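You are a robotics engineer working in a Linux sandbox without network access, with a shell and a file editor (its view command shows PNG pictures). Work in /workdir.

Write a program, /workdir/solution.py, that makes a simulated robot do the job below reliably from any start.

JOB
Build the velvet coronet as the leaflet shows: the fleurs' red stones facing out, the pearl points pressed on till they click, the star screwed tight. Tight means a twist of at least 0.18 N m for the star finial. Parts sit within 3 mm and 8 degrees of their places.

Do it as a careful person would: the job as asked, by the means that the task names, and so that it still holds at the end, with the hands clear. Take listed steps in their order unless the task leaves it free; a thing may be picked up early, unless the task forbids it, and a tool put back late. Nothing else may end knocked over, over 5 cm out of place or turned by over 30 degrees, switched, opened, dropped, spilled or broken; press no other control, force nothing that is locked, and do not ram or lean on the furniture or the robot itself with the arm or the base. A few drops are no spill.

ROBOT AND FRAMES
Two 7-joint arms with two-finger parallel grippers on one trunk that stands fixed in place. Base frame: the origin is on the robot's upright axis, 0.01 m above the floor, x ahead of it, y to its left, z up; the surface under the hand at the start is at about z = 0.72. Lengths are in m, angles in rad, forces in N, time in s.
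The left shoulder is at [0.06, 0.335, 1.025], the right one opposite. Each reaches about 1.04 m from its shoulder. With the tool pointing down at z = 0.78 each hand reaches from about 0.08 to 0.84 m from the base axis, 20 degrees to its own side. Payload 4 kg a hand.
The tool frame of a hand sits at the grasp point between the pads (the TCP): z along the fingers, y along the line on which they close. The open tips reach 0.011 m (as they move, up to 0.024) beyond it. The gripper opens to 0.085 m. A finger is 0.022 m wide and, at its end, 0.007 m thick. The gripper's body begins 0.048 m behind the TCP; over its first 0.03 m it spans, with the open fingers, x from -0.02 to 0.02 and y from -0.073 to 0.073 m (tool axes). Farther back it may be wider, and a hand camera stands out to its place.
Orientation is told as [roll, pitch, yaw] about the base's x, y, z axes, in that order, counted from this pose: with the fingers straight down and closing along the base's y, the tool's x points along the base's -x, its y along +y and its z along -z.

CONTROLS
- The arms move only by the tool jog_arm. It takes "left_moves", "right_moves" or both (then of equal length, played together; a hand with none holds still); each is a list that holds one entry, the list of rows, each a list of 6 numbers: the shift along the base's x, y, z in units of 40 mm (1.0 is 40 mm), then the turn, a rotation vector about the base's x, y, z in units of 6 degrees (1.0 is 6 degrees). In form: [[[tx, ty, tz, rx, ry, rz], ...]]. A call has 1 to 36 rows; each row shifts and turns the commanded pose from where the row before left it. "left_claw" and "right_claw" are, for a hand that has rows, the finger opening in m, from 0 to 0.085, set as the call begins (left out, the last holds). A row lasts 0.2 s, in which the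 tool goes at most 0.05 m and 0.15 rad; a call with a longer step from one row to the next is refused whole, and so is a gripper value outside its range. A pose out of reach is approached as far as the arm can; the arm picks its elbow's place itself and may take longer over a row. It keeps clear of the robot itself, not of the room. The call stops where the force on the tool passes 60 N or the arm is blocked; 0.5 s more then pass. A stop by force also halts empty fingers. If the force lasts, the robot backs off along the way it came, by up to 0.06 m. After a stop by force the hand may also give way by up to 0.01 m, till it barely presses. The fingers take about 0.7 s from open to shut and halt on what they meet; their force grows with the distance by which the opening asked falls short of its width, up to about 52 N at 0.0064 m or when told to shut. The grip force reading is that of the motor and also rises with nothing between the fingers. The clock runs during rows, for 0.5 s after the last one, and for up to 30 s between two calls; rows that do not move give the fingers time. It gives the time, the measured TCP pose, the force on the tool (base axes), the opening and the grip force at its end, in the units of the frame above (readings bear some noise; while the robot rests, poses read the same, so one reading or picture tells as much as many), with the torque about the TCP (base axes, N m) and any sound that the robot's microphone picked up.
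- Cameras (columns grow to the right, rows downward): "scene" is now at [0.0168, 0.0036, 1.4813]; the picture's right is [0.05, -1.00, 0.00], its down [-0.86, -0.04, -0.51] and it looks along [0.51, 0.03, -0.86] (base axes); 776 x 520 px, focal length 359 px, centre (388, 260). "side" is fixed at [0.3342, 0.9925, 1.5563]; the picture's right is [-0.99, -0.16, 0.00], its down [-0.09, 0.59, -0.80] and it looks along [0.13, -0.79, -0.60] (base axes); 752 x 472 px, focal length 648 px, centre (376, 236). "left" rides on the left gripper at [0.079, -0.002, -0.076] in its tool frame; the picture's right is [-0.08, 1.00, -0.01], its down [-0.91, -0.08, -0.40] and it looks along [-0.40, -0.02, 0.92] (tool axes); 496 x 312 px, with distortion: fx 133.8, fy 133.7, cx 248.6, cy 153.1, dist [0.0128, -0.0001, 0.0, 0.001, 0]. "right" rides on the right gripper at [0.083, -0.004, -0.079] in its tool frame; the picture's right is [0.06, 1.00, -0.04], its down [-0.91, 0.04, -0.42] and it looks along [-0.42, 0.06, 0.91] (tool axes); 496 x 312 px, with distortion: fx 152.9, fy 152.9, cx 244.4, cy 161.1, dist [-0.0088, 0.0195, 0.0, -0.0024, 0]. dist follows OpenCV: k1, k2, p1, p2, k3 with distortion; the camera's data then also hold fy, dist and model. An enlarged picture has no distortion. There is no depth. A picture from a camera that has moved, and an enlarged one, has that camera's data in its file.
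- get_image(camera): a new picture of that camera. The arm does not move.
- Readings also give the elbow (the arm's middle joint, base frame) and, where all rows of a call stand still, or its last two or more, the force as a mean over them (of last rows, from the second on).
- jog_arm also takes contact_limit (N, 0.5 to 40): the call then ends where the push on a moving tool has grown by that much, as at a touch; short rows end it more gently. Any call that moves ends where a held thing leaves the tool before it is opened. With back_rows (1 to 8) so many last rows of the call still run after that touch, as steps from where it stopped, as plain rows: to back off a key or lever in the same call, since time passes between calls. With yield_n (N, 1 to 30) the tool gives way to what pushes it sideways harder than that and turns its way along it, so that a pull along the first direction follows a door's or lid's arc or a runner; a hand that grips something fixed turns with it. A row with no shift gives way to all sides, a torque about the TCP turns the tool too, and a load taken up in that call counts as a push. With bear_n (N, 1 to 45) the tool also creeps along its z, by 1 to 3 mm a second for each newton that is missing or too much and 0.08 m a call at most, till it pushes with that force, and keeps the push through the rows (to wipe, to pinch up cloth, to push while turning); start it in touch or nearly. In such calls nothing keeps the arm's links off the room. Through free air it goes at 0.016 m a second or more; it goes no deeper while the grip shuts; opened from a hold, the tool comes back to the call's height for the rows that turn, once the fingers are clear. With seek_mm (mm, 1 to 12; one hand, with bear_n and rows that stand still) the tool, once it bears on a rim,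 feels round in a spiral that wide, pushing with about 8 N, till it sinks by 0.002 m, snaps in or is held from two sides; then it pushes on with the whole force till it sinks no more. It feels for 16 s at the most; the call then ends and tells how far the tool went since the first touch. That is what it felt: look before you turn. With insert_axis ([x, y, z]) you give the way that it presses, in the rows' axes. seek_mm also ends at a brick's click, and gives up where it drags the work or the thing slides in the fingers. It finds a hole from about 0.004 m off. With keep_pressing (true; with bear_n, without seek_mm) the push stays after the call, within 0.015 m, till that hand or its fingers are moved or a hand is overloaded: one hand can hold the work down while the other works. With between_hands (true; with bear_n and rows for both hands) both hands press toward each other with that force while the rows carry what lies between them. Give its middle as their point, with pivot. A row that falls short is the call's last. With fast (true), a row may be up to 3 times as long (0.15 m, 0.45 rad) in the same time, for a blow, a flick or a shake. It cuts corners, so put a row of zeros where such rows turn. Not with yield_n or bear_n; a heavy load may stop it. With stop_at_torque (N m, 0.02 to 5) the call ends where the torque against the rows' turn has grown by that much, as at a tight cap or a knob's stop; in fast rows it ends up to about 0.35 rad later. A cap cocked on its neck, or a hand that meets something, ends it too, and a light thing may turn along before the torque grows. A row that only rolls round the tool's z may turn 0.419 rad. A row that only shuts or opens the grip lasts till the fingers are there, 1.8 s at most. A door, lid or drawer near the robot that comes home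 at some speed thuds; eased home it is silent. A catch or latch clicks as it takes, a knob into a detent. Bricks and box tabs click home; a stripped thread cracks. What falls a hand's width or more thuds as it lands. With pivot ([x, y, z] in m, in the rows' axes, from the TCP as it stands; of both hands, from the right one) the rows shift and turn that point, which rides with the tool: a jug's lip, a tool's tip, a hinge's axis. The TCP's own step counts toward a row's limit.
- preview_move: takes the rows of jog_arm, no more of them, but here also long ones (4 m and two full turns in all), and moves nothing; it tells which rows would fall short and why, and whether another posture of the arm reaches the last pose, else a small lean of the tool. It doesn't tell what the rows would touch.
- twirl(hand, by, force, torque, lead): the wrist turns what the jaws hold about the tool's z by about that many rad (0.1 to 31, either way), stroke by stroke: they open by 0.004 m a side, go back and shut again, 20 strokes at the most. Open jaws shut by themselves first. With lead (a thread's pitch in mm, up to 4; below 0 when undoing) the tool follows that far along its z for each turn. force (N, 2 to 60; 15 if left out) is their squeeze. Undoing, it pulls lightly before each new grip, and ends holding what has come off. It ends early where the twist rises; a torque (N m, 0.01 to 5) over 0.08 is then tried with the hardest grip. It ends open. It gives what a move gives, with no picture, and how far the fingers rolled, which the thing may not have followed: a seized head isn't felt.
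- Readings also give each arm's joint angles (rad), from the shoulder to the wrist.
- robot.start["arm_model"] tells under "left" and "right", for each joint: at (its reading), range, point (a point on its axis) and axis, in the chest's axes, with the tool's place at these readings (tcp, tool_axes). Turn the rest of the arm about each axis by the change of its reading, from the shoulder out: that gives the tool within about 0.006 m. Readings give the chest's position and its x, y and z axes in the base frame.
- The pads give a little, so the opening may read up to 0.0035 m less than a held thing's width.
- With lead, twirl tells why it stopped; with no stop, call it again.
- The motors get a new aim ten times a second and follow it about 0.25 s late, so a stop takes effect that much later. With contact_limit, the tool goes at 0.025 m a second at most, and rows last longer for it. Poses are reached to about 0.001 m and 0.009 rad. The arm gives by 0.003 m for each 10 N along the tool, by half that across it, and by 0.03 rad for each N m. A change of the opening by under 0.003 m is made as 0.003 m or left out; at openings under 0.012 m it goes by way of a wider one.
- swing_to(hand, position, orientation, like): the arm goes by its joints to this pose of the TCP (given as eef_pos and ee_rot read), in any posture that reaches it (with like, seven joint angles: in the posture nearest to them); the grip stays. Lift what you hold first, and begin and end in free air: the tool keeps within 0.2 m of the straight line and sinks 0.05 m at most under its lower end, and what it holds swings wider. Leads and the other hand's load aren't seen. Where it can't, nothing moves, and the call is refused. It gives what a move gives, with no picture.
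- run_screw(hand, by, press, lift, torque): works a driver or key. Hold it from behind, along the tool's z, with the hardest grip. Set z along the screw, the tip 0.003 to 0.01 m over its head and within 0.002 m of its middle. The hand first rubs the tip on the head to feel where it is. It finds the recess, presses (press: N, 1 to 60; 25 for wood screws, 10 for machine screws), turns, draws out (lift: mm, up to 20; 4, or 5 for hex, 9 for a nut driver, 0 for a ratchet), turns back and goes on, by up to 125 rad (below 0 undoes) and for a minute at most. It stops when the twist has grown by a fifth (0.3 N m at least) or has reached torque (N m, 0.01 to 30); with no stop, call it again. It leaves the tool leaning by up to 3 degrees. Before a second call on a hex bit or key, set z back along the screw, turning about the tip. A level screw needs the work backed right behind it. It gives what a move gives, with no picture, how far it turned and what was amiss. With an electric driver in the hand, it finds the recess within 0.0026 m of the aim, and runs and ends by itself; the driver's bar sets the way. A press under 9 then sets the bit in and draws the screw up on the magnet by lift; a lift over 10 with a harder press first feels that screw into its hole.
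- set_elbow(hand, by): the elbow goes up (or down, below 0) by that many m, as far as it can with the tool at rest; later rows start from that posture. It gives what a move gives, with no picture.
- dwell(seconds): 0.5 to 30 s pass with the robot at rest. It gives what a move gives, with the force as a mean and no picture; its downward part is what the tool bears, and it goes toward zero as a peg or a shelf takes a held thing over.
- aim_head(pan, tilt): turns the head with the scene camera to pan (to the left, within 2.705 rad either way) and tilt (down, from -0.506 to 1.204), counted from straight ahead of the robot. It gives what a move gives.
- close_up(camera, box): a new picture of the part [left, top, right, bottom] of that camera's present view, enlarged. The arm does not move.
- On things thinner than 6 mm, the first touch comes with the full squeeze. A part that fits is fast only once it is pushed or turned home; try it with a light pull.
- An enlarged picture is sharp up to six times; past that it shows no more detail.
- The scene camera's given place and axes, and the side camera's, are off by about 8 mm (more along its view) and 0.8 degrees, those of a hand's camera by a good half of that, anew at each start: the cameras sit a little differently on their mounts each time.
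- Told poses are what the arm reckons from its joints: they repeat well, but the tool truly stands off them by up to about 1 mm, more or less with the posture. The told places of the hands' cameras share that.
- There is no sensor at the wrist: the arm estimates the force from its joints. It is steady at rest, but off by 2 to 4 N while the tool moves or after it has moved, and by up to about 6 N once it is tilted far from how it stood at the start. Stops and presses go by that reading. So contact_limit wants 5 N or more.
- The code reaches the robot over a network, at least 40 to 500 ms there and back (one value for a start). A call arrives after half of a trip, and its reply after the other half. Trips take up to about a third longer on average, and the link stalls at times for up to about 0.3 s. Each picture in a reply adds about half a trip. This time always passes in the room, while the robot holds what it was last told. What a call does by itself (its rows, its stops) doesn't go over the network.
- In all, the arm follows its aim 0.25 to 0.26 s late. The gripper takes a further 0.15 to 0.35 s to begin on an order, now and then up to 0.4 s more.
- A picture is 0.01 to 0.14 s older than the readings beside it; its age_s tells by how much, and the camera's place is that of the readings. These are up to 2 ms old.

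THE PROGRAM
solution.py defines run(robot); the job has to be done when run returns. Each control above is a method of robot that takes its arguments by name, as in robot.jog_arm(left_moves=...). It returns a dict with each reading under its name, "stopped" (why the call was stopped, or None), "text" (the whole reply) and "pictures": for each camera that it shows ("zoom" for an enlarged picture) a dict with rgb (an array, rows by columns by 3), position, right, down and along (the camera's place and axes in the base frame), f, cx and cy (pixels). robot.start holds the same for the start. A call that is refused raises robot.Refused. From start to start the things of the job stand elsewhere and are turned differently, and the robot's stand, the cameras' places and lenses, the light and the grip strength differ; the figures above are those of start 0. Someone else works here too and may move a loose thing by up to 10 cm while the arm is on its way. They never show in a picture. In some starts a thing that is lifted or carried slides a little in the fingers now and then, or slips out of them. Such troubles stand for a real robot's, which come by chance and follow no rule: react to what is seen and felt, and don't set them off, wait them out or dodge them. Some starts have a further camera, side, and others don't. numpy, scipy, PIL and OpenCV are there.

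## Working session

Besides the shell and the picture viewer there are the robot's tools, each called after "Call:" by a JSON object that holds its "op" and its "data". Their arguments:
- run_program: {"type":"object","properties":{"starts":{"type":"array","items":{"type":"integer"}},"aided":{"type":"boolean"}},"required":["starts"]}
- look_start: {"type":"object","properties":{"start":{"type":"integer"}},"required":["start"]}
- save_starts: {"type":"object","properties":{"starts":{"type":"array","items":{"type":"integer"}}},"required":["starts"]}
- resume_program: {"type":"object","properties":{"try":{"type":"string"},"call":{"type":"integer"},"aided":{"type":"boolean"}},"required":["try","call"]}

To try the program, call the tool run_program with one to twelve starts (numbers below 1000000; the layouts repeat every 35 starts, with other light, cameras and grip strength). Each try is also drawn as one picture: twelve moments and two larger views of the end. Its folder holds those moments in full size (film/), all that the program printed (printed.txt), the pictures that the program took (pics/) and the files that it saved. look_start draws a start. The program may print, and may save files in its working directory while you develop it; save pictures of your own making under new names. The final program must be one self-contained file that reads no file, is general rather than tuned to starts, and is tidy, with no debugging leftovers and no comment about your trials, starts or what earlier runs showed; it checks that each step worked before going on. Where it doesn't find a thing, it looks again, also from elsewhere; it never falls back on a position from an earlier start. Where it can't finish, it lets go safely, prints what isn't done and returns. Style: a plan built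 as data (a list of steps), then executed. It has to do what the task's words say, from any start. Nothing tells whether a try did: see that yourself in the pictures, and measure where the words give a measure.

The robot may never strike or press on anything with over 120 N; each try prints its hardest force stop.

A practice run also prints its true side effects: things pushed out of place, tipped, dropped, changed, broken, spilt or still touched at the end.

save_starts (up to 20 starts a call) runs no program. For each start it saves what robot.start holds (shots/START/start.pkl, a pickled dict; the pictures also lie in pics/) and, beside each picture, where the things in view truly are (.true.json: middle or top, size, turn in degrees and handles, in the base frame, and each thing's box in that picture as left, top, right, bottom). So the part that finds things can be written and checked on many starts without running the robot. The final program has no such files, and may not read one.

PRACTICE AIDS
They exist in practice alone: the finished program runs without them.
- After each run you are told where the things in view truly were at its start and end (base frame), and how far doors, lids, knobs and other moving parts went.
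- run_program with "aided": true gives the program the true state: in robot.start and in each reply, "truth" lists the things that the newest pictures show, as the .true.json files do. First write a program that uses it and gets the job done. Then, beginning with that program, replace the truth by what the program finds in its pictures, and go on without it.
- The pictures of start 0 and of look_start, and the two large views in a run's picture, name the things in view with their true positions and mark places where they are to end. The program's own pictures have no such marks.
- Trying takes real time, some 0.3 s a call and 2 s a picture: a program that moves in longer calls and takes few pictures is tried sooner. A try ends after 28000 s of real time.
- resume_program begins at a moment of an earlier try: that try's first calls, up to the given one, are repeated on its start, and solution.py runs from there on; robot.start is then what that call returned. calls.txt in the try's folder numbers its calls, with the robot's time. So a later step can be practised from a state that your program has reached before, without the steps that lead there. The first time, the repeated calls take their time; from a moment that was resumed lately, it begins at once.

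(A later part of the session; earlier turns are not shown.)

```bash
cd /workdir && cat src/d_rig.py src/g_motion.py
```

```text
# ---------------------------------------------------------------- the robot

ROW = np.array([0.04] * 3 + [6 * DEG] * 3)
UPPER_ARM, FOREARM, WRIST = 0.4208, 0.3143, 0.3095
MOST_ROLL = 2.85
GIVE = 0.7 * MM
WIDE_OPEN = 0.085


def shoulder(hand):
    return np.array([0.06, 0.33 * SIDE[hand], 1.025])


def tip(opening):
    """How far the fingertips reach beyond the tool's centre point."""
    return np.sqrt((57.15 * MM) ** 2 - (opening / 2 - 5.5 * MM) ** 2) - 33 * MM


@lru_cache(maxsize=256)
def hand_boxes(wide, narrow):
    """Boxes in the tool's frame that hold the hand at any opening between these two."""
    inner, outer, end = narrow / 2 / MM, wide / 2 / MM, tip(narrow) / MM
    finger = [(11, inner, outer + 7.5, end - 37.5, end), (7.5, inner, outer + 16, end - 12, end - 4),
              (7.5, inner, outer + 20, end - 24, end - 12), (12, inner, outer + 25, end - 38, end - 24)]
    finger += [(20, inner + 5 - 0.4 * inner * i, min(outer + 33 + 10 * i, 74), end - 50 - 12 * i, end - 38 - 12 * i)
               for i in range(3)]
    body = [(-20, 20, min(outer + 64, 74), -80, -48), (-39, 39, 39, -125, -78), (-47, 47, 47, -350, -125),
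            (-65, -37, 20, -125, -85), (60, 104, 24, -125, -72), (35, 78, 48, -170, -125)]
    boxes = [((-x, side * near, back), (x, side * far, front)) for x, near, far, back, front in finger for side in (-1, 1)]
    boxes += [((low, -y, back), (high, y, front)) for low, high, y, back, front in body]
    return np.sort(boxes, axis=1) * MM


class Posture:
    """About how an arm stands, with its elbow up, at some tool poses.

    stretch is the distance from the shoulder to the wrist. swing, bend and roll
    are the wrist's three joints; twist is swing and roll together. Where the
    wrist is nearly straight or bent upward, only the twist is sure.
    """

    def __init__(self, hand, tools):
        side, way = SIDE[hand], tools[..., :3, 3] - WRIST * tools[..., :3, 2] - shoulder(hand)
        self.stretch, ahead = length(way), unit(way)
        hinge = unit(np.cross(ahead, (0, 0, 1)))
        cosine = np.clip((self.stretch ** 2 + FOREARM ** 2 - UPPER_ARM ** 2) / (2 * self.stretch * FOREARM), -1, 1)
        forearm = cosine[..., None] * ahead + np.sqrt(1 - cosine ** 2)[..., None] * np.cross(ahead, hinge)
        wrist = np.stack([np.cross(hinge, forearm), hinge, forearm], -2) @ tools[..., :3, :3]
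        self.bend = np.arccos(np.clip(wrist[..., 2, 2], -1, 1))
        self.swing = side * np.arctan2(-wrist[..., 1, 2], -wrist[..., 0, 2])
        self.sure = (self.bend > 0.3) & (abs(self.swing) < 1.9)
        twist = side * np.arctan2(wrist[..., 1, 0] - wrist[..., 0, 1], wrist[..., 0, 0] + wrist[..., 1, 1])
        self.roll = np.where(self.sure, -side * np.arctan2(wrist[..., 2, 1], wrist[..., 2, 0]), twist)
        self.twist = self.roll + self.swing * self.sure


def rows_of(poses):
    return np.array([difference(start, goal) for start, goal in zip(poses, poses[1:])]) / ROW


class Arm:
    def __init__(self, rig, hand):
        self.rig, self.hand = rig, hand
        self.offset = np.zeros(3)
        self.aim = self.pose
        self.load, self.grip = None, None

    def reading(self, name):
        return np.array(self.rig.readings[f"{self.hand}_{name}"], float)

    @property
    def pose(self):
        rotation = Rotation.from_euler("xyz", self.reading("ee_rot")).as_matrix()
        return pose(self.reading("eef_pos") + self.offset, rotation) @ DOWN

    @property
    def opening(self):
        return float(self.reading("opening"))

    @property
    def roll(self):
        return self.reading("joint angles")[6]

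    @property
    def other(self):
        return self.rig.arms[OTHER[self.hand]]

    @property
    def camera(self):
        return self.rig.cameras[self.hand]

    def room(self, roll):
        """How far the wrist can turn clockwise from this roll."""
        return MOST_ROLL - SIDE[self.hand] * roll

    def correct(self, offset):
        """Takes note of how far the tool truly stands off its readings."""
        self.aim, self.offset = pose(offset - self.offset) @ self.aim, offset

    def links(self):
        """Points on the forearm and on the upper arm."""
        joints = [apply(self.pose, (0, 0, -WRIST)), self.reading("elbow"), shoulder(self.hand)]
        return [np.concatenate(np.linspace(a, b, 8)[:, None] + ball(0.05, 0, "robot", 8).points)
                for a, b in zip(joints, joints[1:])]

    def solids(self):
        opening = self.grip.width + 2.5 * MM if self.load else self.opening
        boxes = hand_boxes(opening, opening) + [[-0.5 * MM], [0.5 * MM]]
        return (placed(self.pose, [block(*box.T, "robot") for box in boxes])
                + [Solid(link, "robot") for link in self.links()])

    def can_follow(self, path):
        rows = rows_of([self.aim, *path[::-(len(path) // 36 + 1)][::-1]])
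        return "fall short" not in self.rig.call("preview_move", **{f"{self.hand}_moves": [rows.tolist()]})["text"]

    def follow(self, path, opening=None, pressing=False, **options):
        """Takes the tool through these poses, one a row, and tells whether something stopped it."""
        if opening is not None:
            options[f"{self.hand}_claw"] = float(min(opening, WIDE_OPEN))
        for done in range(0, len(path), 36):
            poses = [self.aim, *path[done:done + 36]]
            rows = rows_of(poses)
            reply = self.rig.call("jog_arm", **{f"{self.hand}_moves": [rows.tolist()]}, **options)
            reached = self.pose
            if reply["stopped"]:
                line = [moved(start, row * ROW * i / 10) for start, row in zip(poses, rows) for i in range(11)]
                nearest = min(line, key=lambda tool: length(difference(tool, reached) / ROW))
                self.aim = nearest if "row's line" in reply["stopped"] else reached
                return True
            if "out of reach" in reply["text"]:
                self.aim = reached
            else:
                self.aim = moved(poses[-1], (0 if pressing else 0.3) * difference(poses[-1], reached))
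            if not pressing and not close(poses[-1], reached, 4 * MM, 3 * DEG):
                raise Trouble(f"the {self.hand} hand has not reached its goal")
        return False

    def slide(self, goal, step=0.012, **options):
        """Takes the tool straight to a pose near by, and tells whether something stopped it."""
        way = difference(self.aim, goal)
        count = int(max(length(way[:3]) / step, length(way[3:]) / 0.1)) + 1
        return self.follow([moved(self.aim, way * (i + 1) / count) for i in range(count)], **options)

    def feel(self, goal, force=10.0, step=3 * MM):
        """Takes the tool slowly toward a pose, and tells whether it has touched something on the way."""
        return self.slide(goal, step, pressing=True, contact_limit=force)

    def bear(self, force, done=lambda: False):
        """Presses straight down, harder and harder. The arm gives outward too, so its aim leans against that."""
        spot, idle = self.pose, self.reading("force")
        lean = np.r_[0.3 * unit((shoulder(self.hand) - spot[:3, 3])[:2]), -1, 0, 0, 0]
        depth, push = 0, np.zeros(3)
        while push[2] < force - 2 and depth < 2 * force * GIVE and (spot - self.pose)[2, 3] < 4 * MM and not done():
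            depth += min(force - push[2], 7) * GIVE
            if self.slide(moved(shift(z=(self.pose - spot)[2, 3]) @ spot, lean * depth), 3 * MM, pressing=True):
                break
            push, lean = self.reading("force") - idle, difference(self.pose, self.aim)
            lean[:2] += 0.5 * GIVE * push[:2]
            lean /= max(-lean[2], 0.7 * depth)

    def ease(self):
        """Stops pressing."""
        self.slide(self.pose, 6 * MM, pressing=True)

    def set_fingers(self, opening):
        self.follow([self.aim] * 3, opening)

    def take(self, part, grip):
        """Takes note of a part that the fingers have shut on, and so brought to the middle."""
        aside = (inverse(self.pose) @ part.pose @ grip.frame)[1, 3]
        part.put(pose(-aside * self.pose[:3, 1]) @ part.pose, self)
        self.load, self.grip = part, grip


class Camera:
    def __init__(self, rig, name, picture):
        self.rig, self.name = rig, name
        self.arm = rig.arms.get(name)
        self.whole = View(picture)
        self.mount = inverse(self.arm.pose) @ self.whole.told if self.arm else self.whole.told
        self.correction = np.eye(4)

    @property
    def pose(self):
        return (self.arm.pose if self.arm else np.eye(4)) @ self.mount @ self.correction

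    def look(self, points, tiles=(1, 1)):
        """An enlarged view of these points, pieced together from so many pictures across and down."""
        size, tiles = self.whole.size, np.array(tiles)
        pixels = np.clip(self.whole.pixels(apply(inverse(self.pose), points)), 0, size)
        low, high = pixels.min(0), pixels.max(0)
        box = np.minimum(np.ceil(size * max(*((high - low) / tiles + 2) / size, 1 / 6)), size)
        tiles = np.clip(np.ceil((high - low - 2) / (box - 2)), 1, tiles).astype(int)
        first = np.rint((low + high - (box - 2) * tiles) / 2 - 1)
        corners = [np.clip(first + (box - 2) * index, 0, size - box) for index in np.ndindex(*tiles)]
        replies = [self.rig.call("close_up", camera=self.name, box=[int(edge) for edge in (*corner, *corner + box)])
                   for corner in corners]
        view = View(pieced([reply["pictures"]["zoom"] for reply in replies]),
                    [solid for arm in self.rig.arms.values() for solid in arm.solids()])
        return self.corrected(view)

    def corrected(self, view):
        view.pose = pose(self.arm.offset if self.arm else 0) @ view.told @ self.correction
        return view


class Rig:
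    """The robot with its latest readings and the sounds that it has heard."""

    def __init__(self, robot):
        self.robot = robot
        self.readings = dict(robot.start)
        self.sounds = []
        self.arms = {hand: Arm(self, hand) for hand in HANDS}
        self.cameras = {name: Camera(self, name, robot.start["pictures"][name]) for name in ("scene", *HANDS)}

    def call(self, control, **arguments):
        try:
            reply = getattr(self.robot, control)(**arguments)
        except self.robot.Refused as refusal:
            raise Trouble(f"{control} was refused: {refusal}") from refusal
        self.readings.update(reply)
        if reply.get("heard"):
            self.sounds.append(str(reply["heard"]))
        return reply

    def has_heard(self, sound):
        return any(sound in heard for heard in self.sounds)


# ---------------------------------------------------------------- getting about

PARKING_JOINTS = [-0.8, 0.3, -0.8, 1.6, 0.2, 1.5, 1.2]


def parking(hand, yaw):
    return shift(0.38, 0.42 * SIDE[hand], 1.08) @ turn(z=yaw) @ DOWN


def state_of(tool):
    """A tool's position, its tilt about x and y, and its yaw."""
    tilt = unit(np.cross((0, 0, -1), tool[:3, 2])) * np.arccos(np.clip(-tool[2, 2], -1, 1))
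    level = turn(*-tilt) @ tool @ DOWN
    return np.r_[tool[:3, 3], tilt[:2], np.arctan2(level[1, 0], level[0, 0])]


def tool_at(state):
    return pose(state[:3]) @ turn(state[3], state[4]) @ turn(z=state[5]) @ DOWN


def sweep(way):
    """How far any point of the hand goes, at most, in this change of state."""
    return length(way[:3]) + 0.2 * length(way[3:5]) + 0.11 * abs(way[5])


def path_along(route):
    """Tool poses a row apart along a list of states, with a pause at each."""
    path = []
    for start, end in zip(route, route[1:]):
        way = end - start
        count = np.ceil(max(length(way[:3]) / 0.035, (length(way[3:5]) + abs(way[5])) / 0.145))
        if count:
            path += [tool_at(start + way * min(row / count, 1)) for row in np.arange(1, count + 2)]
    return path or [tool_at(route[-1])]


def strain(hand, tools):
    """How awkward these tool poses are for an arm; infinite out of its reach."""
    arm = Posture(hand, tools)
    tilt = np.arccos(np.clip(-tools[..., 2, 2], -1, 1))
    cost = (tilt / 0.5 + 2 * ramp(arm.stretch, 0.68, 0.72) + ramp(arm.stretch, 0.38, 0.28)
            + 2 * np.maximum(ramp(arm.bend, 0.5, 0.2), ramp(abs(arm.swing), 1.3, 2.1))
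            + 1.5 * ramp(abs(arm.roll), 2.2, MOST_ROLL))
    possible = ((arm.stretch < 0.72) & (arm.stretch > 0.28) & (arm.bend < 1.85) & (tilt < 56 * DEG)
                & (abs(arm.roll) < np.where(arm.sure, MOST_ROLL, 1.6)))
    return np.where(possible, cost, np.inf)


class Mover:
    """Takes the hands from place to place, clear of all that is known."""

    def __init__(self, rig, bench):
        self.rig, self.bench = rig, bench

    @staticmethod
    def boxes(arm, opening):
        boxes = hand_boxes(max(opening, arm.opening), min(opening, arm.opening))
        load = placed(arm.load.local, arm.load.kind.model) if arm.load else []
        return np.array([*boxes, *((solid.points.min(0), solid.points.max(0)) for solid in load)])

    def obstacles(self, arm):
        other = apply(arm.other.pose, hand_cloud(5 * int(arm.other.opening / (5 * MM) + 1)))
        return np.c_[self.bench.obstacles(arm.load), cloud_of(other, *arm.other.links())]

    def routes(self, arm, goal):
        """Ways to the goal as lists of states, the short and low ones first. They turn the way that the wrist can."""
        start, end = state_of(arm.aim), state_of(goal)
        twists = Posture(arm.hand, np.array([tool_at(state) for state in np.linspace(start, end, 30)])).twist
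        excess = np.unwrap(np.r_[arm.reading("joint angles")[[4, 6]].sum(), twists])[-1] - twists[-1]
        end[5] += SIDE[arm.hand] * excess
        hubs = apply(self.bench.board.pose, [(x, y, 0) for x in (-0.21, 0, 0.21) for y in (-0.12, 0)])
        lowest = min(start[2], end[2])
        routes = [[start, end]]
        for height in np.arange(lowest, max(lowest, self.bench.board.position[2] + 0.32) + 0.015, 0.015):
            up, over = (np.r_[state[:2], max(state[2], height), state[3:]] for state in (start, end))
            routes.append([start, up, over, end])
            routes += [[start, up, np.r_[x, y, height, 0, 0, start[5]], np.r_[x, y, height, 0, 0, end[5]], over, end]
                       for x, y, _ in hubs]
        return sorted(routes, key=lambda route: length(np.diff(route, axis=0)[:, :3]).sum() + 0.01 * len(route))

    @staticmethod
    def within_reach(arm, route):
        states = np.concatenate([np.linspace(a, b, 8) for a, b in zip(route, route[1:])])
        stretch = Posture(arm.hand, np.array([tool_at(state) for state in states])).stretch
        return 0.25 < stretch.min() and stretch.max() < max(0.724, stretch[0] + MM)

    def free_routes(self, arm, goal, opening):
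        """The ways that keep a margin, which is smaller only over a tight spot at either end. Roomy ones come first."""
        boxes, obstacles, routes = self.boxes(arm, opening), self.obstacles(arm), self.routes(arm, goal)
        ends = [(state, self.bench.clearance(boxes, tool_at(state), obstacles) - 3 * MM)
                for state in (routes[0][0], routes[0][-1])]

        @lru_cache(maxsize=None)
        def is_free(start, end, margin, slope):
            way, done = np.subtract(end, start), 0
            while done < sweep(way):
                state = start + way * done / sweep(way)
                least = min(margin, *(room + slope * sweep((state - spot) * (1, 1, 0, 1, 1, 1)) for spot, room in ends))
                spare = self.bench.clearance(boxes, tool_at(state), obstacles) - least
                if spare < 0:
                    return False
                done += spare + max(0.7 * least, 3 * MM)
            return True

        for terms, route in itertools.product(((12 * MM, 1), (5 * MM, 0.1)), routes):
            if all(is_free(tuple(a), tuple(b), *terms) for a, b in zip(route, route[1:])) and self.within_reach(arm, route):
                yield route

    def travel(self, arm, goal, opening=None):
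        routes = self.free_routes(arm, goal, arm.opening if opening is None else opening)
        samples = (route for index, route in enumerate(routes) if np.sqrt(index).is_integer())
        path = next(filter(arm.can_follow, map(path_along, samples)), None)
        if not path:
            raise Trouble(f"the {arm.hand} hand has no free way")
        if arm.follow(path, opening):
            raise Trouble(f"the {arm.hand} hand was stopped on its way")

    def park(self, arm):
        spots = np.array([parking(arm.hand, yaw * DEG) for yaw in range(0, 360, 30)])
        if length(arm.pose[:3, 3] - spots[0, :3, 3]) > 0.01:
            costs = 3 * strain(arm.hand, spots) + abs(Posture(arm.hand, spots).roll - arm.roll)
            self.travel_to_any(arm, spots[np.argsort(costs)[::3]])

    def lookouts(self, arm, point, distance, aside=0.45):
        """Tool poses in free air from which the hand's camera sees a point past the fingers, easy ones first."""
        tilts = [(0, 0)] + [(0.4 * np.cos(a), 0.4 * np.sin(a)) for a in np.arange(8) * np.pi / 4]
        backs = [pose(-arm.camera.mount[:3, 3] - distance * unit(np.array([-0.1, side, 1]))) for side in (-aside, aside)]
        tools = np.array([tool_at(np.r_[point, tilt, yaw * DEG]) @ back
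                          for tilt in tilts for yaw in range(0, 360, 45) for back in backs])
        costs = strain(arm.hand, tools)
        boxes, obstacles = self.boxes(arm, WIDE_OPEN), self.obstacles(arm)
        return [tools[index] for index in np.argsort(costs)
                if costs[index] < 2.2 and self.bench.clearance(boxes, tools[index], obstacles) > 0.03]

    def watch(self, holder):
        """Takes the other hand to where its camera sees this one's load from the side."""
        arm, part = holder.other, holder.load
        marks = apply(part.pose, part.kind.cloud[::len(part.kind.cloud) // 40])
        blinds = holder.solids() + [solid for thing in self.bench.known(part, self.bench.band) for solid in thing.solids()]

        def cost(tool):
            eye = apply(tool, arm.camera.mount[:3, 3])
            hidden = np.min([solid.entry(eye, unit(marks - eye)) for solid in blinds], 0) < length(marks - eye)
            wrists = apply(tool, (0, 0, -WRIST)) - apply(holder.pose, (0, 0, -WRIST))
            return (strain(arm.hand, tool) + 8 * hidden.mean() + 6 * length(eye - part.position)
                    + 5 * ramp(abs(unit(eye - part.position) @ holder.pose[:3, 1]), 0.75, 0)
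                    + 6 * ramp(SIDE[arm.hand] * wrists[1], 0.2, 0))

        spots = [spot for distance in (0.22, 0.3, 0.4) for spot in self.lookouts(arm, part.position, distance, 0.95)]
        self.travel_to_any(arm, sorted(spots, key=cost)[:6])

    def travel_to_any(self, arm, goals):
        for goal in goals:
            try:
                return self.travel(arm, goal)
            except Trouble:
                continue
        raise Trouble(f"the {arm.hand} hand has no free way")
```

```bash
cd /workdir && cat src/e_parts.py src/f_bench.py
```

```text
# ---------------------------------------------------------------- the kinds of parts and how to hold them

ROUND = 24
FROM_TOP = DOWN
FROM_SIDE = turn(y=np.pi / 2)
FROM_FACE = turn(z=np.pi / 2) @ FROM_SIDE


@dataclass
class Hold:
    """A family of grips at a point of a part, in mm and degrees.

    One with the use "fit" can put the part in its place, and one with "pass"
    leaves room for the other hand to take it. The tool may reach so far past the
    point, be pitched about the line on which it closes, and be set aside.
    """
    use: str
    point: tuple
    approach: np.ndarray
    pasts: tuple
    pitch: int = 45
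    asides: tuple = (0,)


@dataclass(eq=False)
class Grip:
    """A pose of the tool in a part's frame. One with the use "shift" can only move the part to a better spot."""
    use: str
    frame: np.ndarray
    width: float
    cost: float


def surface(model, step):
    """Points about a step apart on the surfaces of a model."""
    points = []
    for solid in model:
        for a, b, c in solid.points[ConvexHull(solid.points).simplices]:
            u, v = np.meshgrid(*(np.linspace(0, 1, int(1.5 * length(corner - a) / step) + 2) for corner in (b, c)))
            points.append(a + np.c_[u[u + v <= 1], v[u + v <= 1]] @ [b - a, c - a])
    points = np.concatenate([solid.points for solid in model] + points)
    return points[np.unique(np.rint(points / step), axis=0, return_index=True)[1]]


class Kind:
    """A kind of thing, in metres at its true size, with its frame halfway up its axis.

    It looks the same folds times in a turn about that axis. rests are the turns
    (in degrees about x and y) in which it is mostly found and can be set down,
    falls the other ones in which it can lie or lean.
    """

    def __init__(self, name, model, size, folds=1, rests=((0, 0),), falls=(), holds=(), reversible=False,
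                 centred=True, grain=2.5):
        heights = np.concatenate([solid.points[:, 2] for solid in model])
        self.half = heights.max() / 2 * size * MM if centred else 0
        self.to_frame = shift(z=-self.half) @ scaled(size * MM)
        self.name, self.size, self.folds, self.reversible, self.grain = name, size, folds, reversible, grain * MM
        self.model = placed(self.to_frame, model)
        self.corners = np.concatenate([solid.points for solid in self.model])
        self.radius = length(self.corners).max()
        self.twins = [turn(z=2 * np.pi * i / folds) for i in range(folds)]
        self.steady = [self.resting(turn(x * DEG, y * DEG)) @ twin
                       for x, y in rests for twin in self.twins[:1 if folds == ROUND else 2]]
        self.rests, self.falls = self.lying(rests), self.lying(falls)
        self.grips = [grip for hold in holds for grip in self.grips_of(hold) if grip]
        self.outlines = {}

    @cached_property
    def cloud(self):
        return surface(self.model, self.grain)

    @cached_property
    def skin(self):
        return surface(self.model, self.grain / 2)

    def resting(self, frame):
        """The pose, turned like this one, in which the part touches a level floor."""
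        rest = pose(rotation=frame[:3, :3])
        return shift(z=-apply(rest, self.corners)[:, 2].min()) @ rest

    def lying(self, turns):
        """Poses on a level floor, with every yaw that makes a difference."""
        poses = []
        for x, y in turns:
            rest = self.resting(turn(x * DEG, y * DEG))
            corners = apply(rest, self.corners)
            upright = x == y == 0
            span = 2 * np.pi / (self.folds if upright else 1)
            count = 1 if upright and self.folds == ROUND else int(span * length(corners[:, :2]).max() / (4 * MM)) + 1
            poses += [turn(z=span * i / count) @ rest for i in range(count)]
        return poses

    def grip(self, use, tips, cost):
        """The grip that the fingers get from this pose of their tips, if the pads meet the part about squarely."""
        x, y, z = apply(inverse(tips), self.skin).T / MM
        inset = np.minimum(11 - abs(x), -z)
        between = (inset > -1.5) & (abs(y) < 45) & (z > -37)
        low, high = y[between].min(initial=45), y[between].max(initial=-45)
        contacts = [between & (inset > 1) & (abs(y - side) < 0.5) for side in (low, high)]
        if not all(contact.any() for contact in contacts) or high - low > 66:
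            return None
        one, other = (np.c_[x[contact], z[contact]] for contact in contacts)
        skew = length(one[:, None] - other).min() / (high - low + 5)
        cost += 3 * ramp(skew, 0.1, 0.35) + 2 * ramp(min(inset[contact].max() for contact in contacts), 3, 1)
        width = round(high - low, 1) * MM
        return Grip(use, tips @ shift(y=(low + high) / 2 * MM, z=-tip(width)), width, cost) if skew < 0.35 else None

    def grips_of(self, hold):
        if hold.approach is FROM_SIDE:
            spins = [(turn(z=spin * DEG), abs(spin) / 30) for spin in (-20, -10, 0, 10, 20)]
        else:
            spins = [(twin, 0) for twin in (self.twins if self.folds > 1 else [np.eye(4), turn(z=np.pi)])]
        flips = (0,) if hold.approach is FROM_TOP and not any(hold.point[:2]) else (0, np.pi)
        for (spin, cost), pitch, past, aside, flip in itertools.product(
                spins, range(-hold.pitch, hold.pitch + 1, 15), hold.pasts, hold.asides, flips):
            tips = (spin @ pose(apply(self.to_frame, hold.point)) @ hold.approach @ turn(y=pitch * DEG)
                    @ shift(x=aside * MM, z=past * MM) @ turn(z=flip))
            yield self.grip(hold.use, tips, cost + 0.4 * hold.pasts.index(past) + 0.08 * abs(aside - hold.asides[0]))

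    def outline(self, eye):
        """A rough outline as seen from about that place."""
        key = (*np.rint(6 * unit(eye)), np.rint(2 * np.log(length(eye))))
        if key not in self.outlines:
            self.outlines[key] = outline(self.model, eye, self.radius / 10)
        return self.outlines[key]

    def nearest(self, frame, like):
        """Of the poses that look the same as frame, the one that is turned most like another."""
        if self.reversible and frame[:3, 2] @ like[:3, 2] < 0:
            frame = frame @ DOWN
        between = frame[:3, :3].T @ like[:3, :3]
        spin = np.arctan2(between[1, 0] - between[0, 1], between[0, 0] + between[1, 1])
        fold = 2 * np.pi / self.folds
        return frame @ turn(z=spin if self.folds == ROUND else fold * np.rint(spin / fold))

    def error(self, frame, goal):
        """The distance and the angle by which a pose is off a goal."""
        way = difference(frame, self.nearest(goal, frame))
        return length(way[:3]), length(way[3:])

    def standard(self, frame):
        """Of the poses that look the same, the one with z upward and, if round, x downward."""
        if self.reversible and frame[2, 2] < 0:
            frame = frame @ DOWN
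        if self.folds == ROUND:
            frame = frame @ turn(z=np.arctan2(-frame[2, 1], -frame[2, 0]))
        return frame


def catalogue(size):
    edges = (0, 4, -4, 7.5, -7.5)
    fleur = [Hold("fit", (0, 0, 48), FROM_TOP, (8, 5)), Hold("pass", (0, 0, 16.2), FROM_FACE, (3, 1.3), 15, (7,))]
    pearl = [Hold("fit", (0, 0, 26.6), FROM_TOP, (8,)), Hold("pass", (0, 0, 7), FROM_SIDE, (3.5, 2.5), 30, (5.5, 4))]
    star = [Hold("fit", (0, 0, 26), FROM_TOP, (8, 6.5), 15), Hold("pass", (0, 0, 7.4), FROM_FACE, (4, 2.5), 30, (6,))]
    dome = [Hold("fit", (0, 0, 68), FROM_TOP, (5,))]
    collar = [Hold("fit", (0, 0, 4.8), FROM_TOP, (3.3, 2), asides=edges),
              Hold("pass", (0, 0, 4.8), FROM_SIDE, (4,), 30, (6,))]
    orb = [Hold("fit", (0, 0, 13.3), FROM_TOP, (7, 4), asides=edges),
           Hold("pass", (0, 0, 13.3), FROM_SIDE, (4,), 45, (7,))]

    def arch(name, model, rise):
        holds = [Hold("fit", (31, 0, 81.3 + rise), FROM_TOP, (7,)),
                 Hold("pass", (59.2, 0, 35), FROM_FACE, (4,), 15)]
        return Kind(name, model, size, 2, falls=((86, 0),), holds=holds)

    kinds = [Kind("dome", dome_model(), size, ROUND, falls=((0, 25), (0, 90), (0, 150)), holds=dome, grain=4),
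             arch("silver arch", silver_arch_model(), 0),
             arch("gold arch", gold_arch_model(), 5.7),
             Kind("orb", orb_model(), size, ROUND, falls=((0, 35), (0, 70), (0, 90)), holds=orb, reversible=True),
             Kind("fleur", fleur_model(), size, 1, ((0, 0), (90, 0)), ((-83, 0), (-97, 0)), fleur),
             Kind("pearl point", pearl_model(), size, ROUND, ((0, 0), (0, 88)), ((0, 65), (0, 115)), pearl),
             Kind("star", star_model(), size, 2, ((0, 0), (100, 0)), ((120, 0), (82, 0), (60, 0)), star),
             Kind("collar", collar_model(), size, ROUND, falls=((0, 32), (0, 60)), holds=collar, reversible=True)]
    return {kind.name: kind for kind in kinds}


# ---------------------------------------------------------------- what stands where

BOX_CORNERS = np.array(list(itertools.product((0, 1), repeat=3)))


class Thing:
    """A thing whose pose is kept in the frame of what carries it: an arm, the band, or else the base."""

    def __init__(self, kind, frame=None):
        self.kind, self.local, self.carrier = kind, frame, None

    @property
    def known(self):
        return self.local is not None

    @property
    def pose(self):
        return self.carrier.pose @ self.local if self.carrier else self.local

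    @property
    def position(self):
        return self.pose[:3, 3]

    def put(self, frame, carrier=None):
        self.local, self.carrier = inverse(carrier.pose) @ frame if carrier else frame, carrier

    def solids(self):
        return placed(self.pose, self.kind.model)

    def surroundings(self, margin):
        """The corners of a box round the thing."""
        span = np.array([self.kind.corners.min(0) - margin, self.kind.corners.max(0) + margin])
        return apply(self.pose, span[BOX_CORNERS, range(3)])


def near(boxes, frame, cloud, within):
    """The points of a cloud (rows of x, y and z) that may lie within a distance of the boxes, in the boxes' frame."""
    back = inverse(frame).astype(np.float32)
    cloud = back[:3, :3] @ cloud + back[:3, 3:]
    low, high = (boxes[:, 0].min(0) - within).tolist(), (boxes[:, 1].max(0) + within).tolist()
    return cloud.compress(np.all([(a < row) & (row < b) for a, row, b in zip(low, cloud, high)], axis=0), axis=1)


def gap(boxes, cloud, most):
    """The least distance, along any axis, from boxes to a cloud; below zero for a point inside."""
    middles, halves = (np.float32(0.5 * (boxes[:, 1] + side * boxes[:, 0])).T[..., None] for side in (1, -1))
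    return float((abs(cloud[:, None] - middles) - halves).max(0).min(initial=most))


def cloud_of(*points):
    return np.ascontiguousarray(np.concatenate(points).T, np.float32)


@lru_cache(maxsize=None)
def hand_cloud(millimetres):
    return surface([block(*box.T, "robot") for box in hand_boxes(millimetres * MM, millimetres * MM)], 7 * MM)


class Bench:
    """The band, the board, the parts and the furniture round them."""

    def __init__(self, band, board, size, names=()):
        self.size, self.mm = size, size * MM
        self.band = Thing(Kind("band", band_model(), size, 4, centred=False, grain=4), band)
        self.board = Thing(Kind("board", felt_model(), size, 2, centred=False), board)
        self.stands = Kind("stands", stands_model(), size, centred=False, grain=3)
        corners = np.array([(1, 1), (1, -1), (-1, -1), (-1, 1), (1, 1)]) * FELT * self.mm
        edge = np.concatenate([np.linspace(a, b, int(length(b - a) / (3 * MM))) for a, b in zip(corners, corners[1:])])
        self.board_cloud = np.r_[self.stands.cloud, np.c_[edge, np.zeros(len(edge))]]
        self.leaflet, self.table, self.furniture = None, None, np.zeros((0, 3))
        self.kinds = catalogue(size) if names else {}
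        self.parts = [Thing(self.kinds[name]) for name in names]

    def furnish(self, leaflet, table):
        self.leaflet, self.table = leaflet, table
        rack = block((13, 48), (-5, 290), (-20, 236), "steel")
        self.furniture = np.r_[apply(table, surface([rack], 6) * MM),
                               apply(leaflet.pose @ shift(y=-5 * MM), leaflet.kind.cloud)]

    def loose(self, name=None):
        return [part for part in self.parts if not part.carrier and name in (None, part.kind.name)]

    def known(self, *but):
        return [thing for thing in (self.band, *self.parts) if thing.known and thing not in but]

    def missing(self, kind):
        return [part for part in self.parts if part.kind is kind and not part.known]

    def homes(self, kind):
        """The poses that a kind of part can have in the board's narrow stands."""
        return [self.board.pose @ shift(x * self.mm, y * self.mm, kind.half) @ turn(z=side * np.pi / 2)
                for x, y in FLEUR_STANDS for side in (-1, 1) if kind.name == "fleur"]

    def on_table(self, points):
        x, y, _ = apply(inverse(self.table), points).T / MM
        across, back, _ = apply(inverse(self.leaflet.pose), points).T
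        return (-TABLE[0] < x) & (x < 3) & (abs(y) < TABLE[1] + 3) & ((back < 0) | (abs(across) > 0.21))

    def on_felt(self, points, margin=0.0):
        return np.all(abs(apply(inverse(self.board.pose), points)[..., :2]) < np.multiply(FELT, self.mm) + margin, -1)

    def level(self, points):
        """The height of the table, the felt or the band's floor under each point."""
        in_band = length((points - self.band.position)[..., :2]) < RIM * self.mm
        heights = np.where(in_band, BAND_FLOOR, np.where(self.on_felt(points), 0, -BOARD_THICKNESS))
        return self.board.position[2] + self.mm * heights

    def obstacles(self, *but):
        """Points on all that a hand has to keep off."""
        return cloud_of(*(apply(thing.pose, thing.kind.cloud) for thing in self.known(*but)),
                        apply(self.board.pose, self.board_cloud), self.furniture)

    def headroom(self, boxes, tool):
        """How high the boxes stay above what is under them."""
        corners = apply(tool, boxes[:, BOX_CORNERS, range(3)])
        return (corners[..., 2] - self.level(corners)).min()

    def clearance(self, boxes, tool, obstacles):
        return min(gap(boxes, near(boxes, tool, obstacles, 0.04), 0.04), self.headroom(boxes, tool))
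```

```bash
cd /workdir && cat src/a_geom.py src/h_setup.py; cat dev/z_trace.py dev/z_dev.py
```

```text
"""Builds the velvet coronet with two arms.

Things are found by fitting the outlines of small solid models to enlarged
pictures. Poses are 4 x 4 matrices in metres. The board's frame has its origin
under the post, x to the robot's right and y away from it.
"""
import copy
import itertools
from dataclasses import dataclass, replace
from functools import cached_property, lru_cache

import cv2
import numpy as np
from scipy import ndimage
from scipy.optimize import least_squares
from scipy.spatial import ConvexHull, cKDTree
from scipy.spatial.transform import Rotation

MM = 0.001
DEG = np.pi / 180
HANDS = ("left", "right")
OTHER = {"left": "right", "right": "left"}
SIDE = {"left": 1, "right": -1}


class Trouble(Exception):
    """A step has not worked this time."""


# ---------------------------------------------------------------- poses

def pose(position=(0, 0, 0), rotation=None):
    result = np.eye(4)
    result[:3, 3] = position
    if rotation is not None:
        result[:3, :3] = rotation
    return result


def shift(x=0.0, y=0.0, z=0.0):
    return pose((x, y, z))


def turn(x=0.0, y=0.0, z=0.0):
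    return nudge((0, 0, 0, x, y, z))


def nudge(six):
    """The pose of a shift and a rotation vector."""
    return pose(six[:3], cv2.Rodrigues(np.array(six[3:6], float))[0])


def inverse(frame):
    return np.linalg.inv(frame)


def apply(frame, points):
    return np.asarray(points) @ frame[:3, :3].T + frame[:3, 3]


def difference(start, goal):
    """Shift and rotation vector, in the base's axes, from start to goal."""
    spin = Rotation.from_matrix(goal[:3, :3] @ start[:3, :3].T).as_rotvec()
    return np.r_[goal[:3, 3] - start[:3, 3], spin]


def heading(frame):
    return np.arctan2(frame[1, 0], frame[0, 0])


def close(one, other, distance, angle):
    way = difference(one, other)
    return length(way[:3]) < distance and length(way[3:]) < angle


def moved(frame, six):
    """The frame, shifted, and turned about its own origin, in the base's axes."""
    return pose(frame[:3, 3] + six[:3], nudge(six)[:3, :3] @ frame[:3, :3])


def along(axes, six):
    """A shift and a rotation vector along the axes of a pose, in the base's axes."""
    return (np.reshape(six, (2, 3)) @ axes[:3, :3].T).ravel()


def length(vectors):
    return np.linalg.norm(vectors, axis=-1)


def unit(vectors):
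    return vectors / (length(vectors)[..., None] + 1e-12)


def first(entry):
    return entry[0]


def ramp(value, zero, one):
    return np.clip((value - zero) / (one - zero), 0, 1)


DOWN = turn(y=np.pi)


# ---------------------------------------------------------------- getting one's bearings

def clear_the_view(rig):
    """Puts both hands aside with their elbows up."""
    for hand, arm in rig.arms.items():
        yaw = SIDE[hand] * np.pi / 2
        spot = parking(hand, yaw)[:3, 3]
        arm.slide(shift(z=max(spot[2] - arm.pose[2, 3], 0)) @ arm.pose, 0.03)
        rig.call("swing_to", hand=hand, position=spot.tolist(), orientation=[0, 0, yaw], like=PARKING_JOINTS)
        arm.aim = arm.pose


def fit_pose(model, views, frame, doubt, reach, spacing=3.0, axes=np.eye(4)):
    """The pose near frame at which the model best fits the views, and that fit. The doubt is along these axes."""
    def posed(six):
        return moved(frame, along(axes, six))

    terms = [(model, view, lambda six, to_camera=inverse(view.pose): to_camera @ posed(six)) for view in views]
    result = fit(terms, doubt, reach, spacing=spacing)
    return posed(result.values), result


def upright(across, up, yaw):
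    """The doubt in the pose of a thing that stands level."""
    return across, across, up, 1e-4, 1e-4, yaw


def find_band(kind, view, near, reach, heights=(0,), yaws=(0,), cell=1.5 * MM):
    """The band's pose within reach of a pose, and the score of its fit."""
    chart = Chart(view, near, [-reach - 0.25] * 2, [reach + 0.25] * 2, cell)
    guesses = [shift(z=height) @ turn(z=yaw) for height in heights for yaw in yaws]
    found = [chart.slide(outline(kind.model, apply(inverse(guess), chart.eye), 4 * MM), guess, reach)[0]
             for guess in guesses]
    doubt = upright(0.005, np.ptp(heights) + 1e-4, 0.1)
    frame, result = fit_pose(kind.model, [view], max(found, key=first)[1], doubt, 4 * cell)
    return frame, result.score


def find_board(kind, view, band):
    """The pose of the board on which the band stands."""
    chart = Chart(view, pose(band[:3, 3]), (-0.6, -0.6), (0.6, 0.6), 4 * MM)
    guesses = [turn(z=yaw * DEG) for yaw in np.arange(-180, 0, 1.5)]
    found = [chart.slide(outline(kind.model, apply(inverse(guess), chart.eye), 0.01), guess, 0.12)[0]
             for guess in guesses]
    frame, result = fit_pose(kind.model, [view], max(found, key=first)[1],
                             upright(0.01, 0.01, 0.05), 0.012, spacing=10)
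    return frame, result.score


def find_leaflet(view, board):
    kind = Kind("leaflet", leaflet_model(), 1, centred=False, grain=8)
    chart = Chart(view, board, (-0.8, -0.1), (0.8, 1.3), 6 * MM)
    guesses = [shift(x, 0.2, -BOARD_THICKNESS * MM) @ turn(z=yaw * DEG)
               for x in np.arange(-0.2, 0.21, 0.02) for yaw in range(-20, 21, 2)]
    found = [chart.slide(kind.outline(apply(inverse(guess), chart.eye)), guess, 0.06)[0] for guess in guesses]
    return Thing(kind, fit_pose(kind.model, [view], max(found, key=first)[1],
                                upright(0.02, 1e-4, 0.05), 0.02, spacing=10)[0])


def find_table(camera, board):
    model = placed(scaled(MM), table_model())
    view = camera.look(apply(board, list(itertools.product((0.3, 0.5), (-0.05, 0.46), (0, 0.24)))))
    chart = Chart(view, board, (0.1, -0.1), (1.2, 1.2), 3 * MM)
    guesses = [shift(0.39, 0.12, -BOARD_THICKNESS * MM) @ turn(z=yaw * DEG) for yaw in range(-8, 9)]
    found = [chart.slide(outline(model, apply(inverse(guess), chart.eye), 0.012), guess, 0.07)[0] for guess in guesses]
    return fit_pose(model, [view], max(found, key=first)[1], upright(0.02, 1e-4, 0.05), 0.012, spacing=5)[0]


def survey_points(board):
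    return apply(board, list(itertools.product((-0.43, 0.43), (-0.21, 0.24), (-0.01, 0.09))))


def furnish(rig, bench, view):
    bench.furnish(find_leaflet(view, bench.board.pose), find_table(rig.cameras["scene"], bench.board.pose))


def first_sight(rig):
    """The bench as the head's camera alone shows it, looking further round if need be."""
    blank = Bench(shift(0.55, 0.05, 0.738), np.eye(4), 1.025)
    for head in (None, (0, 1.0), (0.5, 1.0), (-0.5, 1.0)):
        if head:
            rig.call("aim_head", pan=head[0], tilt=head[1])
            rig.cameras["scene"] = Camera(rig, "scene", rig.call("get_image", camera="scene")["pictures"]["scene"])
        view = rig.cameras["scene"].look(list(itertools.product((0.25, 1.0), (-0.45, 0.55), (0.73,))))
        band, score = find_band(blank.band.kind, view, blank.band.pose, 0.3, (-0.03, 0, 0.03),
                                np.arange(6) * 15 * DEG, 2 * MM)
        board, board_score = find_board(blank.board.kind, view, band)
        if score > 0.2 and board_score > 0.15:
            band[:3, :3] = board[:3, :3]
            for frame in (band, board):
                frame[:3, 3] = view.on_level(view.project(frame[:3, 3]), blank.band.position[2])
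            bench = Bench(band, board, blank.size)
            furnish(rig, bench, view)
            return bench
    raise Trouble("the band is nowhere to be seen")


def band_sightings(rig, bench, arm):
    """Views of the band from tool poses that differ as much as they can, each with the band's pose in it."""
    mover = Mover(rig, bench)
    spots = mover.lookouts(arm, apply(bench.band.pose, (0, 0, 0.04)), 0.26)
    marks = [apply(inverse(spot), bench.band.position) for spot in spots]
    traits = np.array([np.r_[spot[:3, 0], 2 * spot[:3, 2], 5 * spot[:3, 3], 5 * mark] for spot, mark in zip(spots, marks)])
    chosen = [0][:len(spots)]
    while len(chosen) < min(6, len(spots)):
        chosen.append(length(traits[:, None] - traits[chosen]).min(1).argmax())
    sightings = []
    for spot in sorted((spots[index] for index in chosen), key=lambda tool: -Posture(arm.hand, tool).roll):
        try:
            mover.travel(arm, spot, WIDE_OPEN)
        except Trouble:
            continue
        view = arm.camera.look(apply(bench.band.pose, disc(0.1, 0.01, 0.04, "band").points))
        band, score = find_band(bench.band.kind, view, bench.band.pose, 0.12, np.arange(-0.024, 0.03, 0.012))
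        if score > 0.25:
            sightings.append((arm.hand, view, band))
            bench.band.put(shift(*(band - bench.band.pose)[:2, 3]) @ bench.band.pose)
    mover.park(arm)
    return sightings


def calibrate(rig, rough, sightings):
    """Fits the cameras' mounts, the arms' offsets and the band's pose and size to all the sightings."""
    model, names = rough.band.kind.model, list(rig.cameras)
    doubt = np.r_[upright(0.03, 0.015, 0.05), 0.04, [0.5 * MM] * 3, ([0.008] * 3 + [0.015] * 3) * 3]

    def correction(values, name):
        return nudge(values[10 + 6 * names.index(name):])

    def offset(values, name):
        return values[7:10] * SIDE.get(name, 0)

    def place(name, view):
        return lambda values: (inverse(pose(offset(values, name)) @ view.told @ correction(values, name))
                               @ moved(rough.band.pose, values) @ scaled(1 + values[6]))

    def misses(values):
        marks = lathe([(0.07, 0.04)], "band", 4).points
        return np.concatenate([values / doubt] + [
            (view.pixels(apply(place(name, view)(values), marks)) - view.project(apply(band, marks))).ravel()
            for name, view, band in sightings])

    start = least_squares(misses, 0 * doubt, x_scale=doubt, loss="soft_l1", f_scale=2).x
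    result = fit([(model, view, place(name, view)) for name, view, _ in sightings], doubt, 2 * MM, start)
    if result.score < 0.25:
        raise Trouble("the cameras do not agree on the band")
    for name, camera in rig.cameras.items():
        camera.correction = correction(result.values, name)
    for hand, arm in rig.arms.items():
        arm.correct(offset(result.values, hand))
    return moved(rough.band.pose, result.values), rough.size * (1 + result.values[6])


def take_bearings(rig, names):
    """Finds the band, board and furniture, and trues up the cameras. Gives the bench and a view of it all."""
    clear_the_view(rig)
    rough = first_sight(rig)
    before = rough.band.position
    sightings = [sighting for arm in rig.arms.values() for sighting in band_sightings(rig, rough, arm)]
    if any(sum(name == hand for name, _, _ in sightings) < 4 for hand in HANDS):
        raise Trouble("the hands' cameras have not seen the band well enough")
    overview = rig.cameras["scene"].look(survey_points(rough.board.pose), (3, 2))
    band = find_band(rough.band.kind, overview, rough.band.pose, 0.06, (-0.03, 0, 0.03))[0]
    if length(overview.on_level(overview.project(band[:3, 3]), before[2]) - before) > 3 * MM:
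        raise Trouble("the band has moved")
    band, size = calibrate(rig, rough, [*sightings, ("scene", overview, band)])
    rig.cameras["scene"].corrected(overview)
    bench = Bench(band, rough.board.pose, size, names)
    board = find_board(bench.board.kind, overview, band)[0]
    board[:3, 3] = overview.on_level(overview.project(board[:3, 3]), band[2, 3])
    bench.board.put(board)
    furnish(rig, bench, overview)
    return bench, overview

import re as re_
TRACE=[]
def log(*a):
    r=globals().get('REC'); n=(r.i if 'i' in vars(r) else len(r.log)) if r else 0
    TRACE.append('[%d] '%n+' '.join('%.2f'%x if isinstance(x,(float,np.floating)) else '('+' '.join('%.1f'%v for v in x)+')' if isinstance(x,np.ndarray) else str(x) for x in a))
    if globals().get('ECHO'): print(TRACE[-1])
def spy(owner,name,after=None,before=None):
    f=owner[name] if isinstance(owner,dict) else getattr(owner,name)
    def g(*a,**k):
        b=before(*a,**k) if before else None
        r=f(*a,**k)
        if after: after(r,b,*a,**k)
        return r
    if isinstance(owner,dict): owner[name]=g
    else: setattr(owner,name,g)
TN={'fleur':'gold fleur','dome':'velvet dome','collar':'gold collar','orb':'blue orb','star':'star finial','band':'coronet band'}
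def yaw_of(T): return float(np.degrees(np.arctan2(T[1,0],T[0,0])))
def tilt_of(T): return int(round(np.degrees(np.arccos(np.clip(T[2,2],-1,1)))))
U=np.array([1e3]*3+[1/DEG]*3)
def vs(p):
    if not p.known: return 'LOST'
    c=[t for t in (REC.truth or []) if t['name']==TN.get(p.kind.name,p.kind.name)]
    if not c: return 't%d'%tilt_of(p.pose)
    q=apply(p.pose,(p.kind.corners.min(0)+p.kind.corners.max(0))/2); t=min(c,key=lambda t:length(t['centre']-q))
    return 'e(%.1f %.1f %.1f)'%tuple((q-t['centre'])*1e3)+' t%d/%d'%(tilt_of(p.pose),t['tilt'])
def brd(b,p): return apply(inverse(b.board.pose),p.position)*1e3 if p.known else ''
def merit(S,p,views): return S.judged(p.kind,[S.screened(v,p) for v in views],p.pose,np.multiply(IN_PLACE,.3))[0] if p.known else 0.
def low(b,p):
    c=apply(p.pose,p.kind.corners); return float((c[:,2]-b.level(c)).min()*1e3)
def rs(r): return '%s %s tilt%d w%.0f open%.0f cost %.1f'%(r.arm.hand,r.grip.use,180-tilt_of(r.tool),r.grip.width*1e3,r.opening*1e3,r.cost)
def intool(arm,a,b): return along(inverse(arm.pose),difference(a,b))*U
_ti=Trouble.__init__
def _t(s,*a): _ti(s,*a); log('TROUBLE',*a)
Trouble.__init__=_t
spy(globals(),'take_bearings',lambda r,_,*a:log('bearings k',r[0].size*100,vs(r[0].band),'table',(difference(np.eye(4),inverse(r[0].board.pose)@r[0].table)*U)[[0,1,5]]))
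spy(Sight,'survey',lambda r,_,S,*a:log('survey',*[p.kind.name[:2]+':'+('%.0f,%.0f'%tuple(brd(S.bench,p)[:2]) if p.known else 'MISS') for p in S.bench.loose()]))
spy(Sight,'inspect',lambda r,_,S,p,views:log(' inspect',p.kind.name,brd(S.bench,p),merit(S,p,views),vs(p)))
spy(Sight,'confirm',lambda r,b,S,p,views:log(' confirm',difference(b,p.pose)*U,merit(S,p,views[-1:]),'low',low(S.bench,p),vs(p)),lambda S,p,v:p.pose)
#spy(Sight,'measure',lambda r,b,S,arm:log(' measure',intool(arm,b,arm.load.pose),merit(S,arm.load,[r]),vs(arm.load)),lambda S,arm:arm.load.pose)
spy(Sight,'take_aim',lambda r,b,S,arm:log(' aim',intool(arm,arm.pose@b[0],arm.load.pose),'band',(difference(b[1],S.bench.band.pose)*U)[[0,1,5]],vs(S.bench.band),'part',vs(arm.load)),lambda S,arm:(arm.load.local,S.bench.band.pose))
spy(Sight,'sees_in_place',lambda r,_,S,p,views:log(' inplace',r,*(lambda m,f:(m,difference(p.pose,f)*U))(*S.judged(p.kind,[S.screened(v,p) for v in views],p.pose,IN_PLACE)),vs(p)))
spy(Fitter,'mount',None,lambda F,st:log('STEP',st,'clock',F.rig.readings['clock']))
spy(Fitter,'close_in',lambda r,_,F,re:log(' gripped',re.arm.opening*1e3,difference(re.tool,re.arm.pose)*U),lambda F,re:log(' close_in',rs(re)))
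spy(Fitter,'hand_over',None,lambda F,re:log(' hand_over',apply(inverse(F.bench.board.pose),re.frame[:3,3])*1e3))
spy(Planner,'laying',lambda re,_,P,*a:log(' laying',*((rs(re),apply(inverse(P.bench.board.pose),re.frame[:3,3])*1e3) if re else ['NONE'])))
spy(Fitter,'insert',lambda r,_,F,st,re:log(' inserted',difference(re.tool,re.arm.pose)*U,'F',re.arm.reading('force')),lambda F,st,re:log(' insert',rs(re)))
spy(Fitter,'twist',lambda r,b,F,arm,a,**k:log(' twist',a/DEG,'did',(b-yaw_of(arm.pose))%360,'z',(arm.load.position[2]-arm.load.kind.half-F.bench.band.position[2])/F.bench.mm,'yaw',(yaw_of(arm.load.pose)-yaw_of(F.bench.band.pose))%180,'T',float(arm.reading('ft_torque')[2]),'F',arm.reading('force'),'w',arm.opening*1e3,'j7',float(arm.reading('joint angles')[6])),lambda F,arm,*a,**k:yaw_of(arm.pose))
spy(Arm,'bear',lambda r,b,arm,f,*a:f>40 and log(' bear',difference(b,arm.pose)*U,'F',arm.reading('force')),lambda arm,*a:arm.pose)
spy(Rig,'call',lambda r,_,rig,c,**k:(r.get('stopped') or r.get('heard') or 'out of reach' in r['text'] or 'fall short' in r['text']) and log('  !',c,(r.get('stopped') or '').split(': ',1)[-1].split(';')[0].replace('the force on the tool changed by as much as was asked','touch')[:70],r.get('heard') or '',*[re_.sub(r'(, \d+)+','',l)[:160] for l in r['text'].split('\n') if 'reach' in l or 'short' in l]))


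# ---------------------------------------------------------------- DEV ONLY
import pickle, time, os, traceback
np.set_printoptions(precision=3, suppress=True, linewidth=200)
class Recorder:
    def __init__(s, robot):
        s._r=robot; s.start=robot.start; s.Refused=robot.Refused; s.log=[]; s.truth={}; s.wait=0
        s._note(robot.start)
    def _note(s,rep):
        if rep.get('truth'): s.truth=rep['truth']
    def __getattr__(s,name):
        if name.startswith('_'): raise AttributeError(name)
        def f(**a):
            t=time.time()
            try: rep=getattr(s._r,name)(**a)
            except s.Refused as e:
                s.log.append((name,a,str(e))); raise
            s.wait+=time.time()-t; rep=dict(rep,real=time.time()-t)
            s._note(rep); s.log.append((name,a,strip(rep))); return rep
        return f
def strip(rep):
    d=dict(rep); d['pictures']={k:{**p,'rgb':cv2.imencode('.png',p['rgb'],[cv2.IMWRITE_PNG_COMPRESSION,1])[1]} for k,p in rep.get('pictures',{}).items()}
    return d
_run=run
def run(robot):
    global REC
    REC=Recorder(robot); t=time.time()
    try: _run(REC)
    except Exception: print('CRASH',traceback.format_exc()[-900:])
    finally:
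        pickle.dump((strip(robot.start),REC.log),open('rec.pkl','wb'))
        open('trace.txt','w').write('\n'.join(TRACE)+'\n')
        print('real %.0f wait %.0f cpu %.0f calls %d pics %d'%(time.time()-t,REC.wait,time.process_time(),len(REC.log),sum(n=='close_up' for n,_,_ in REC.log)))
```

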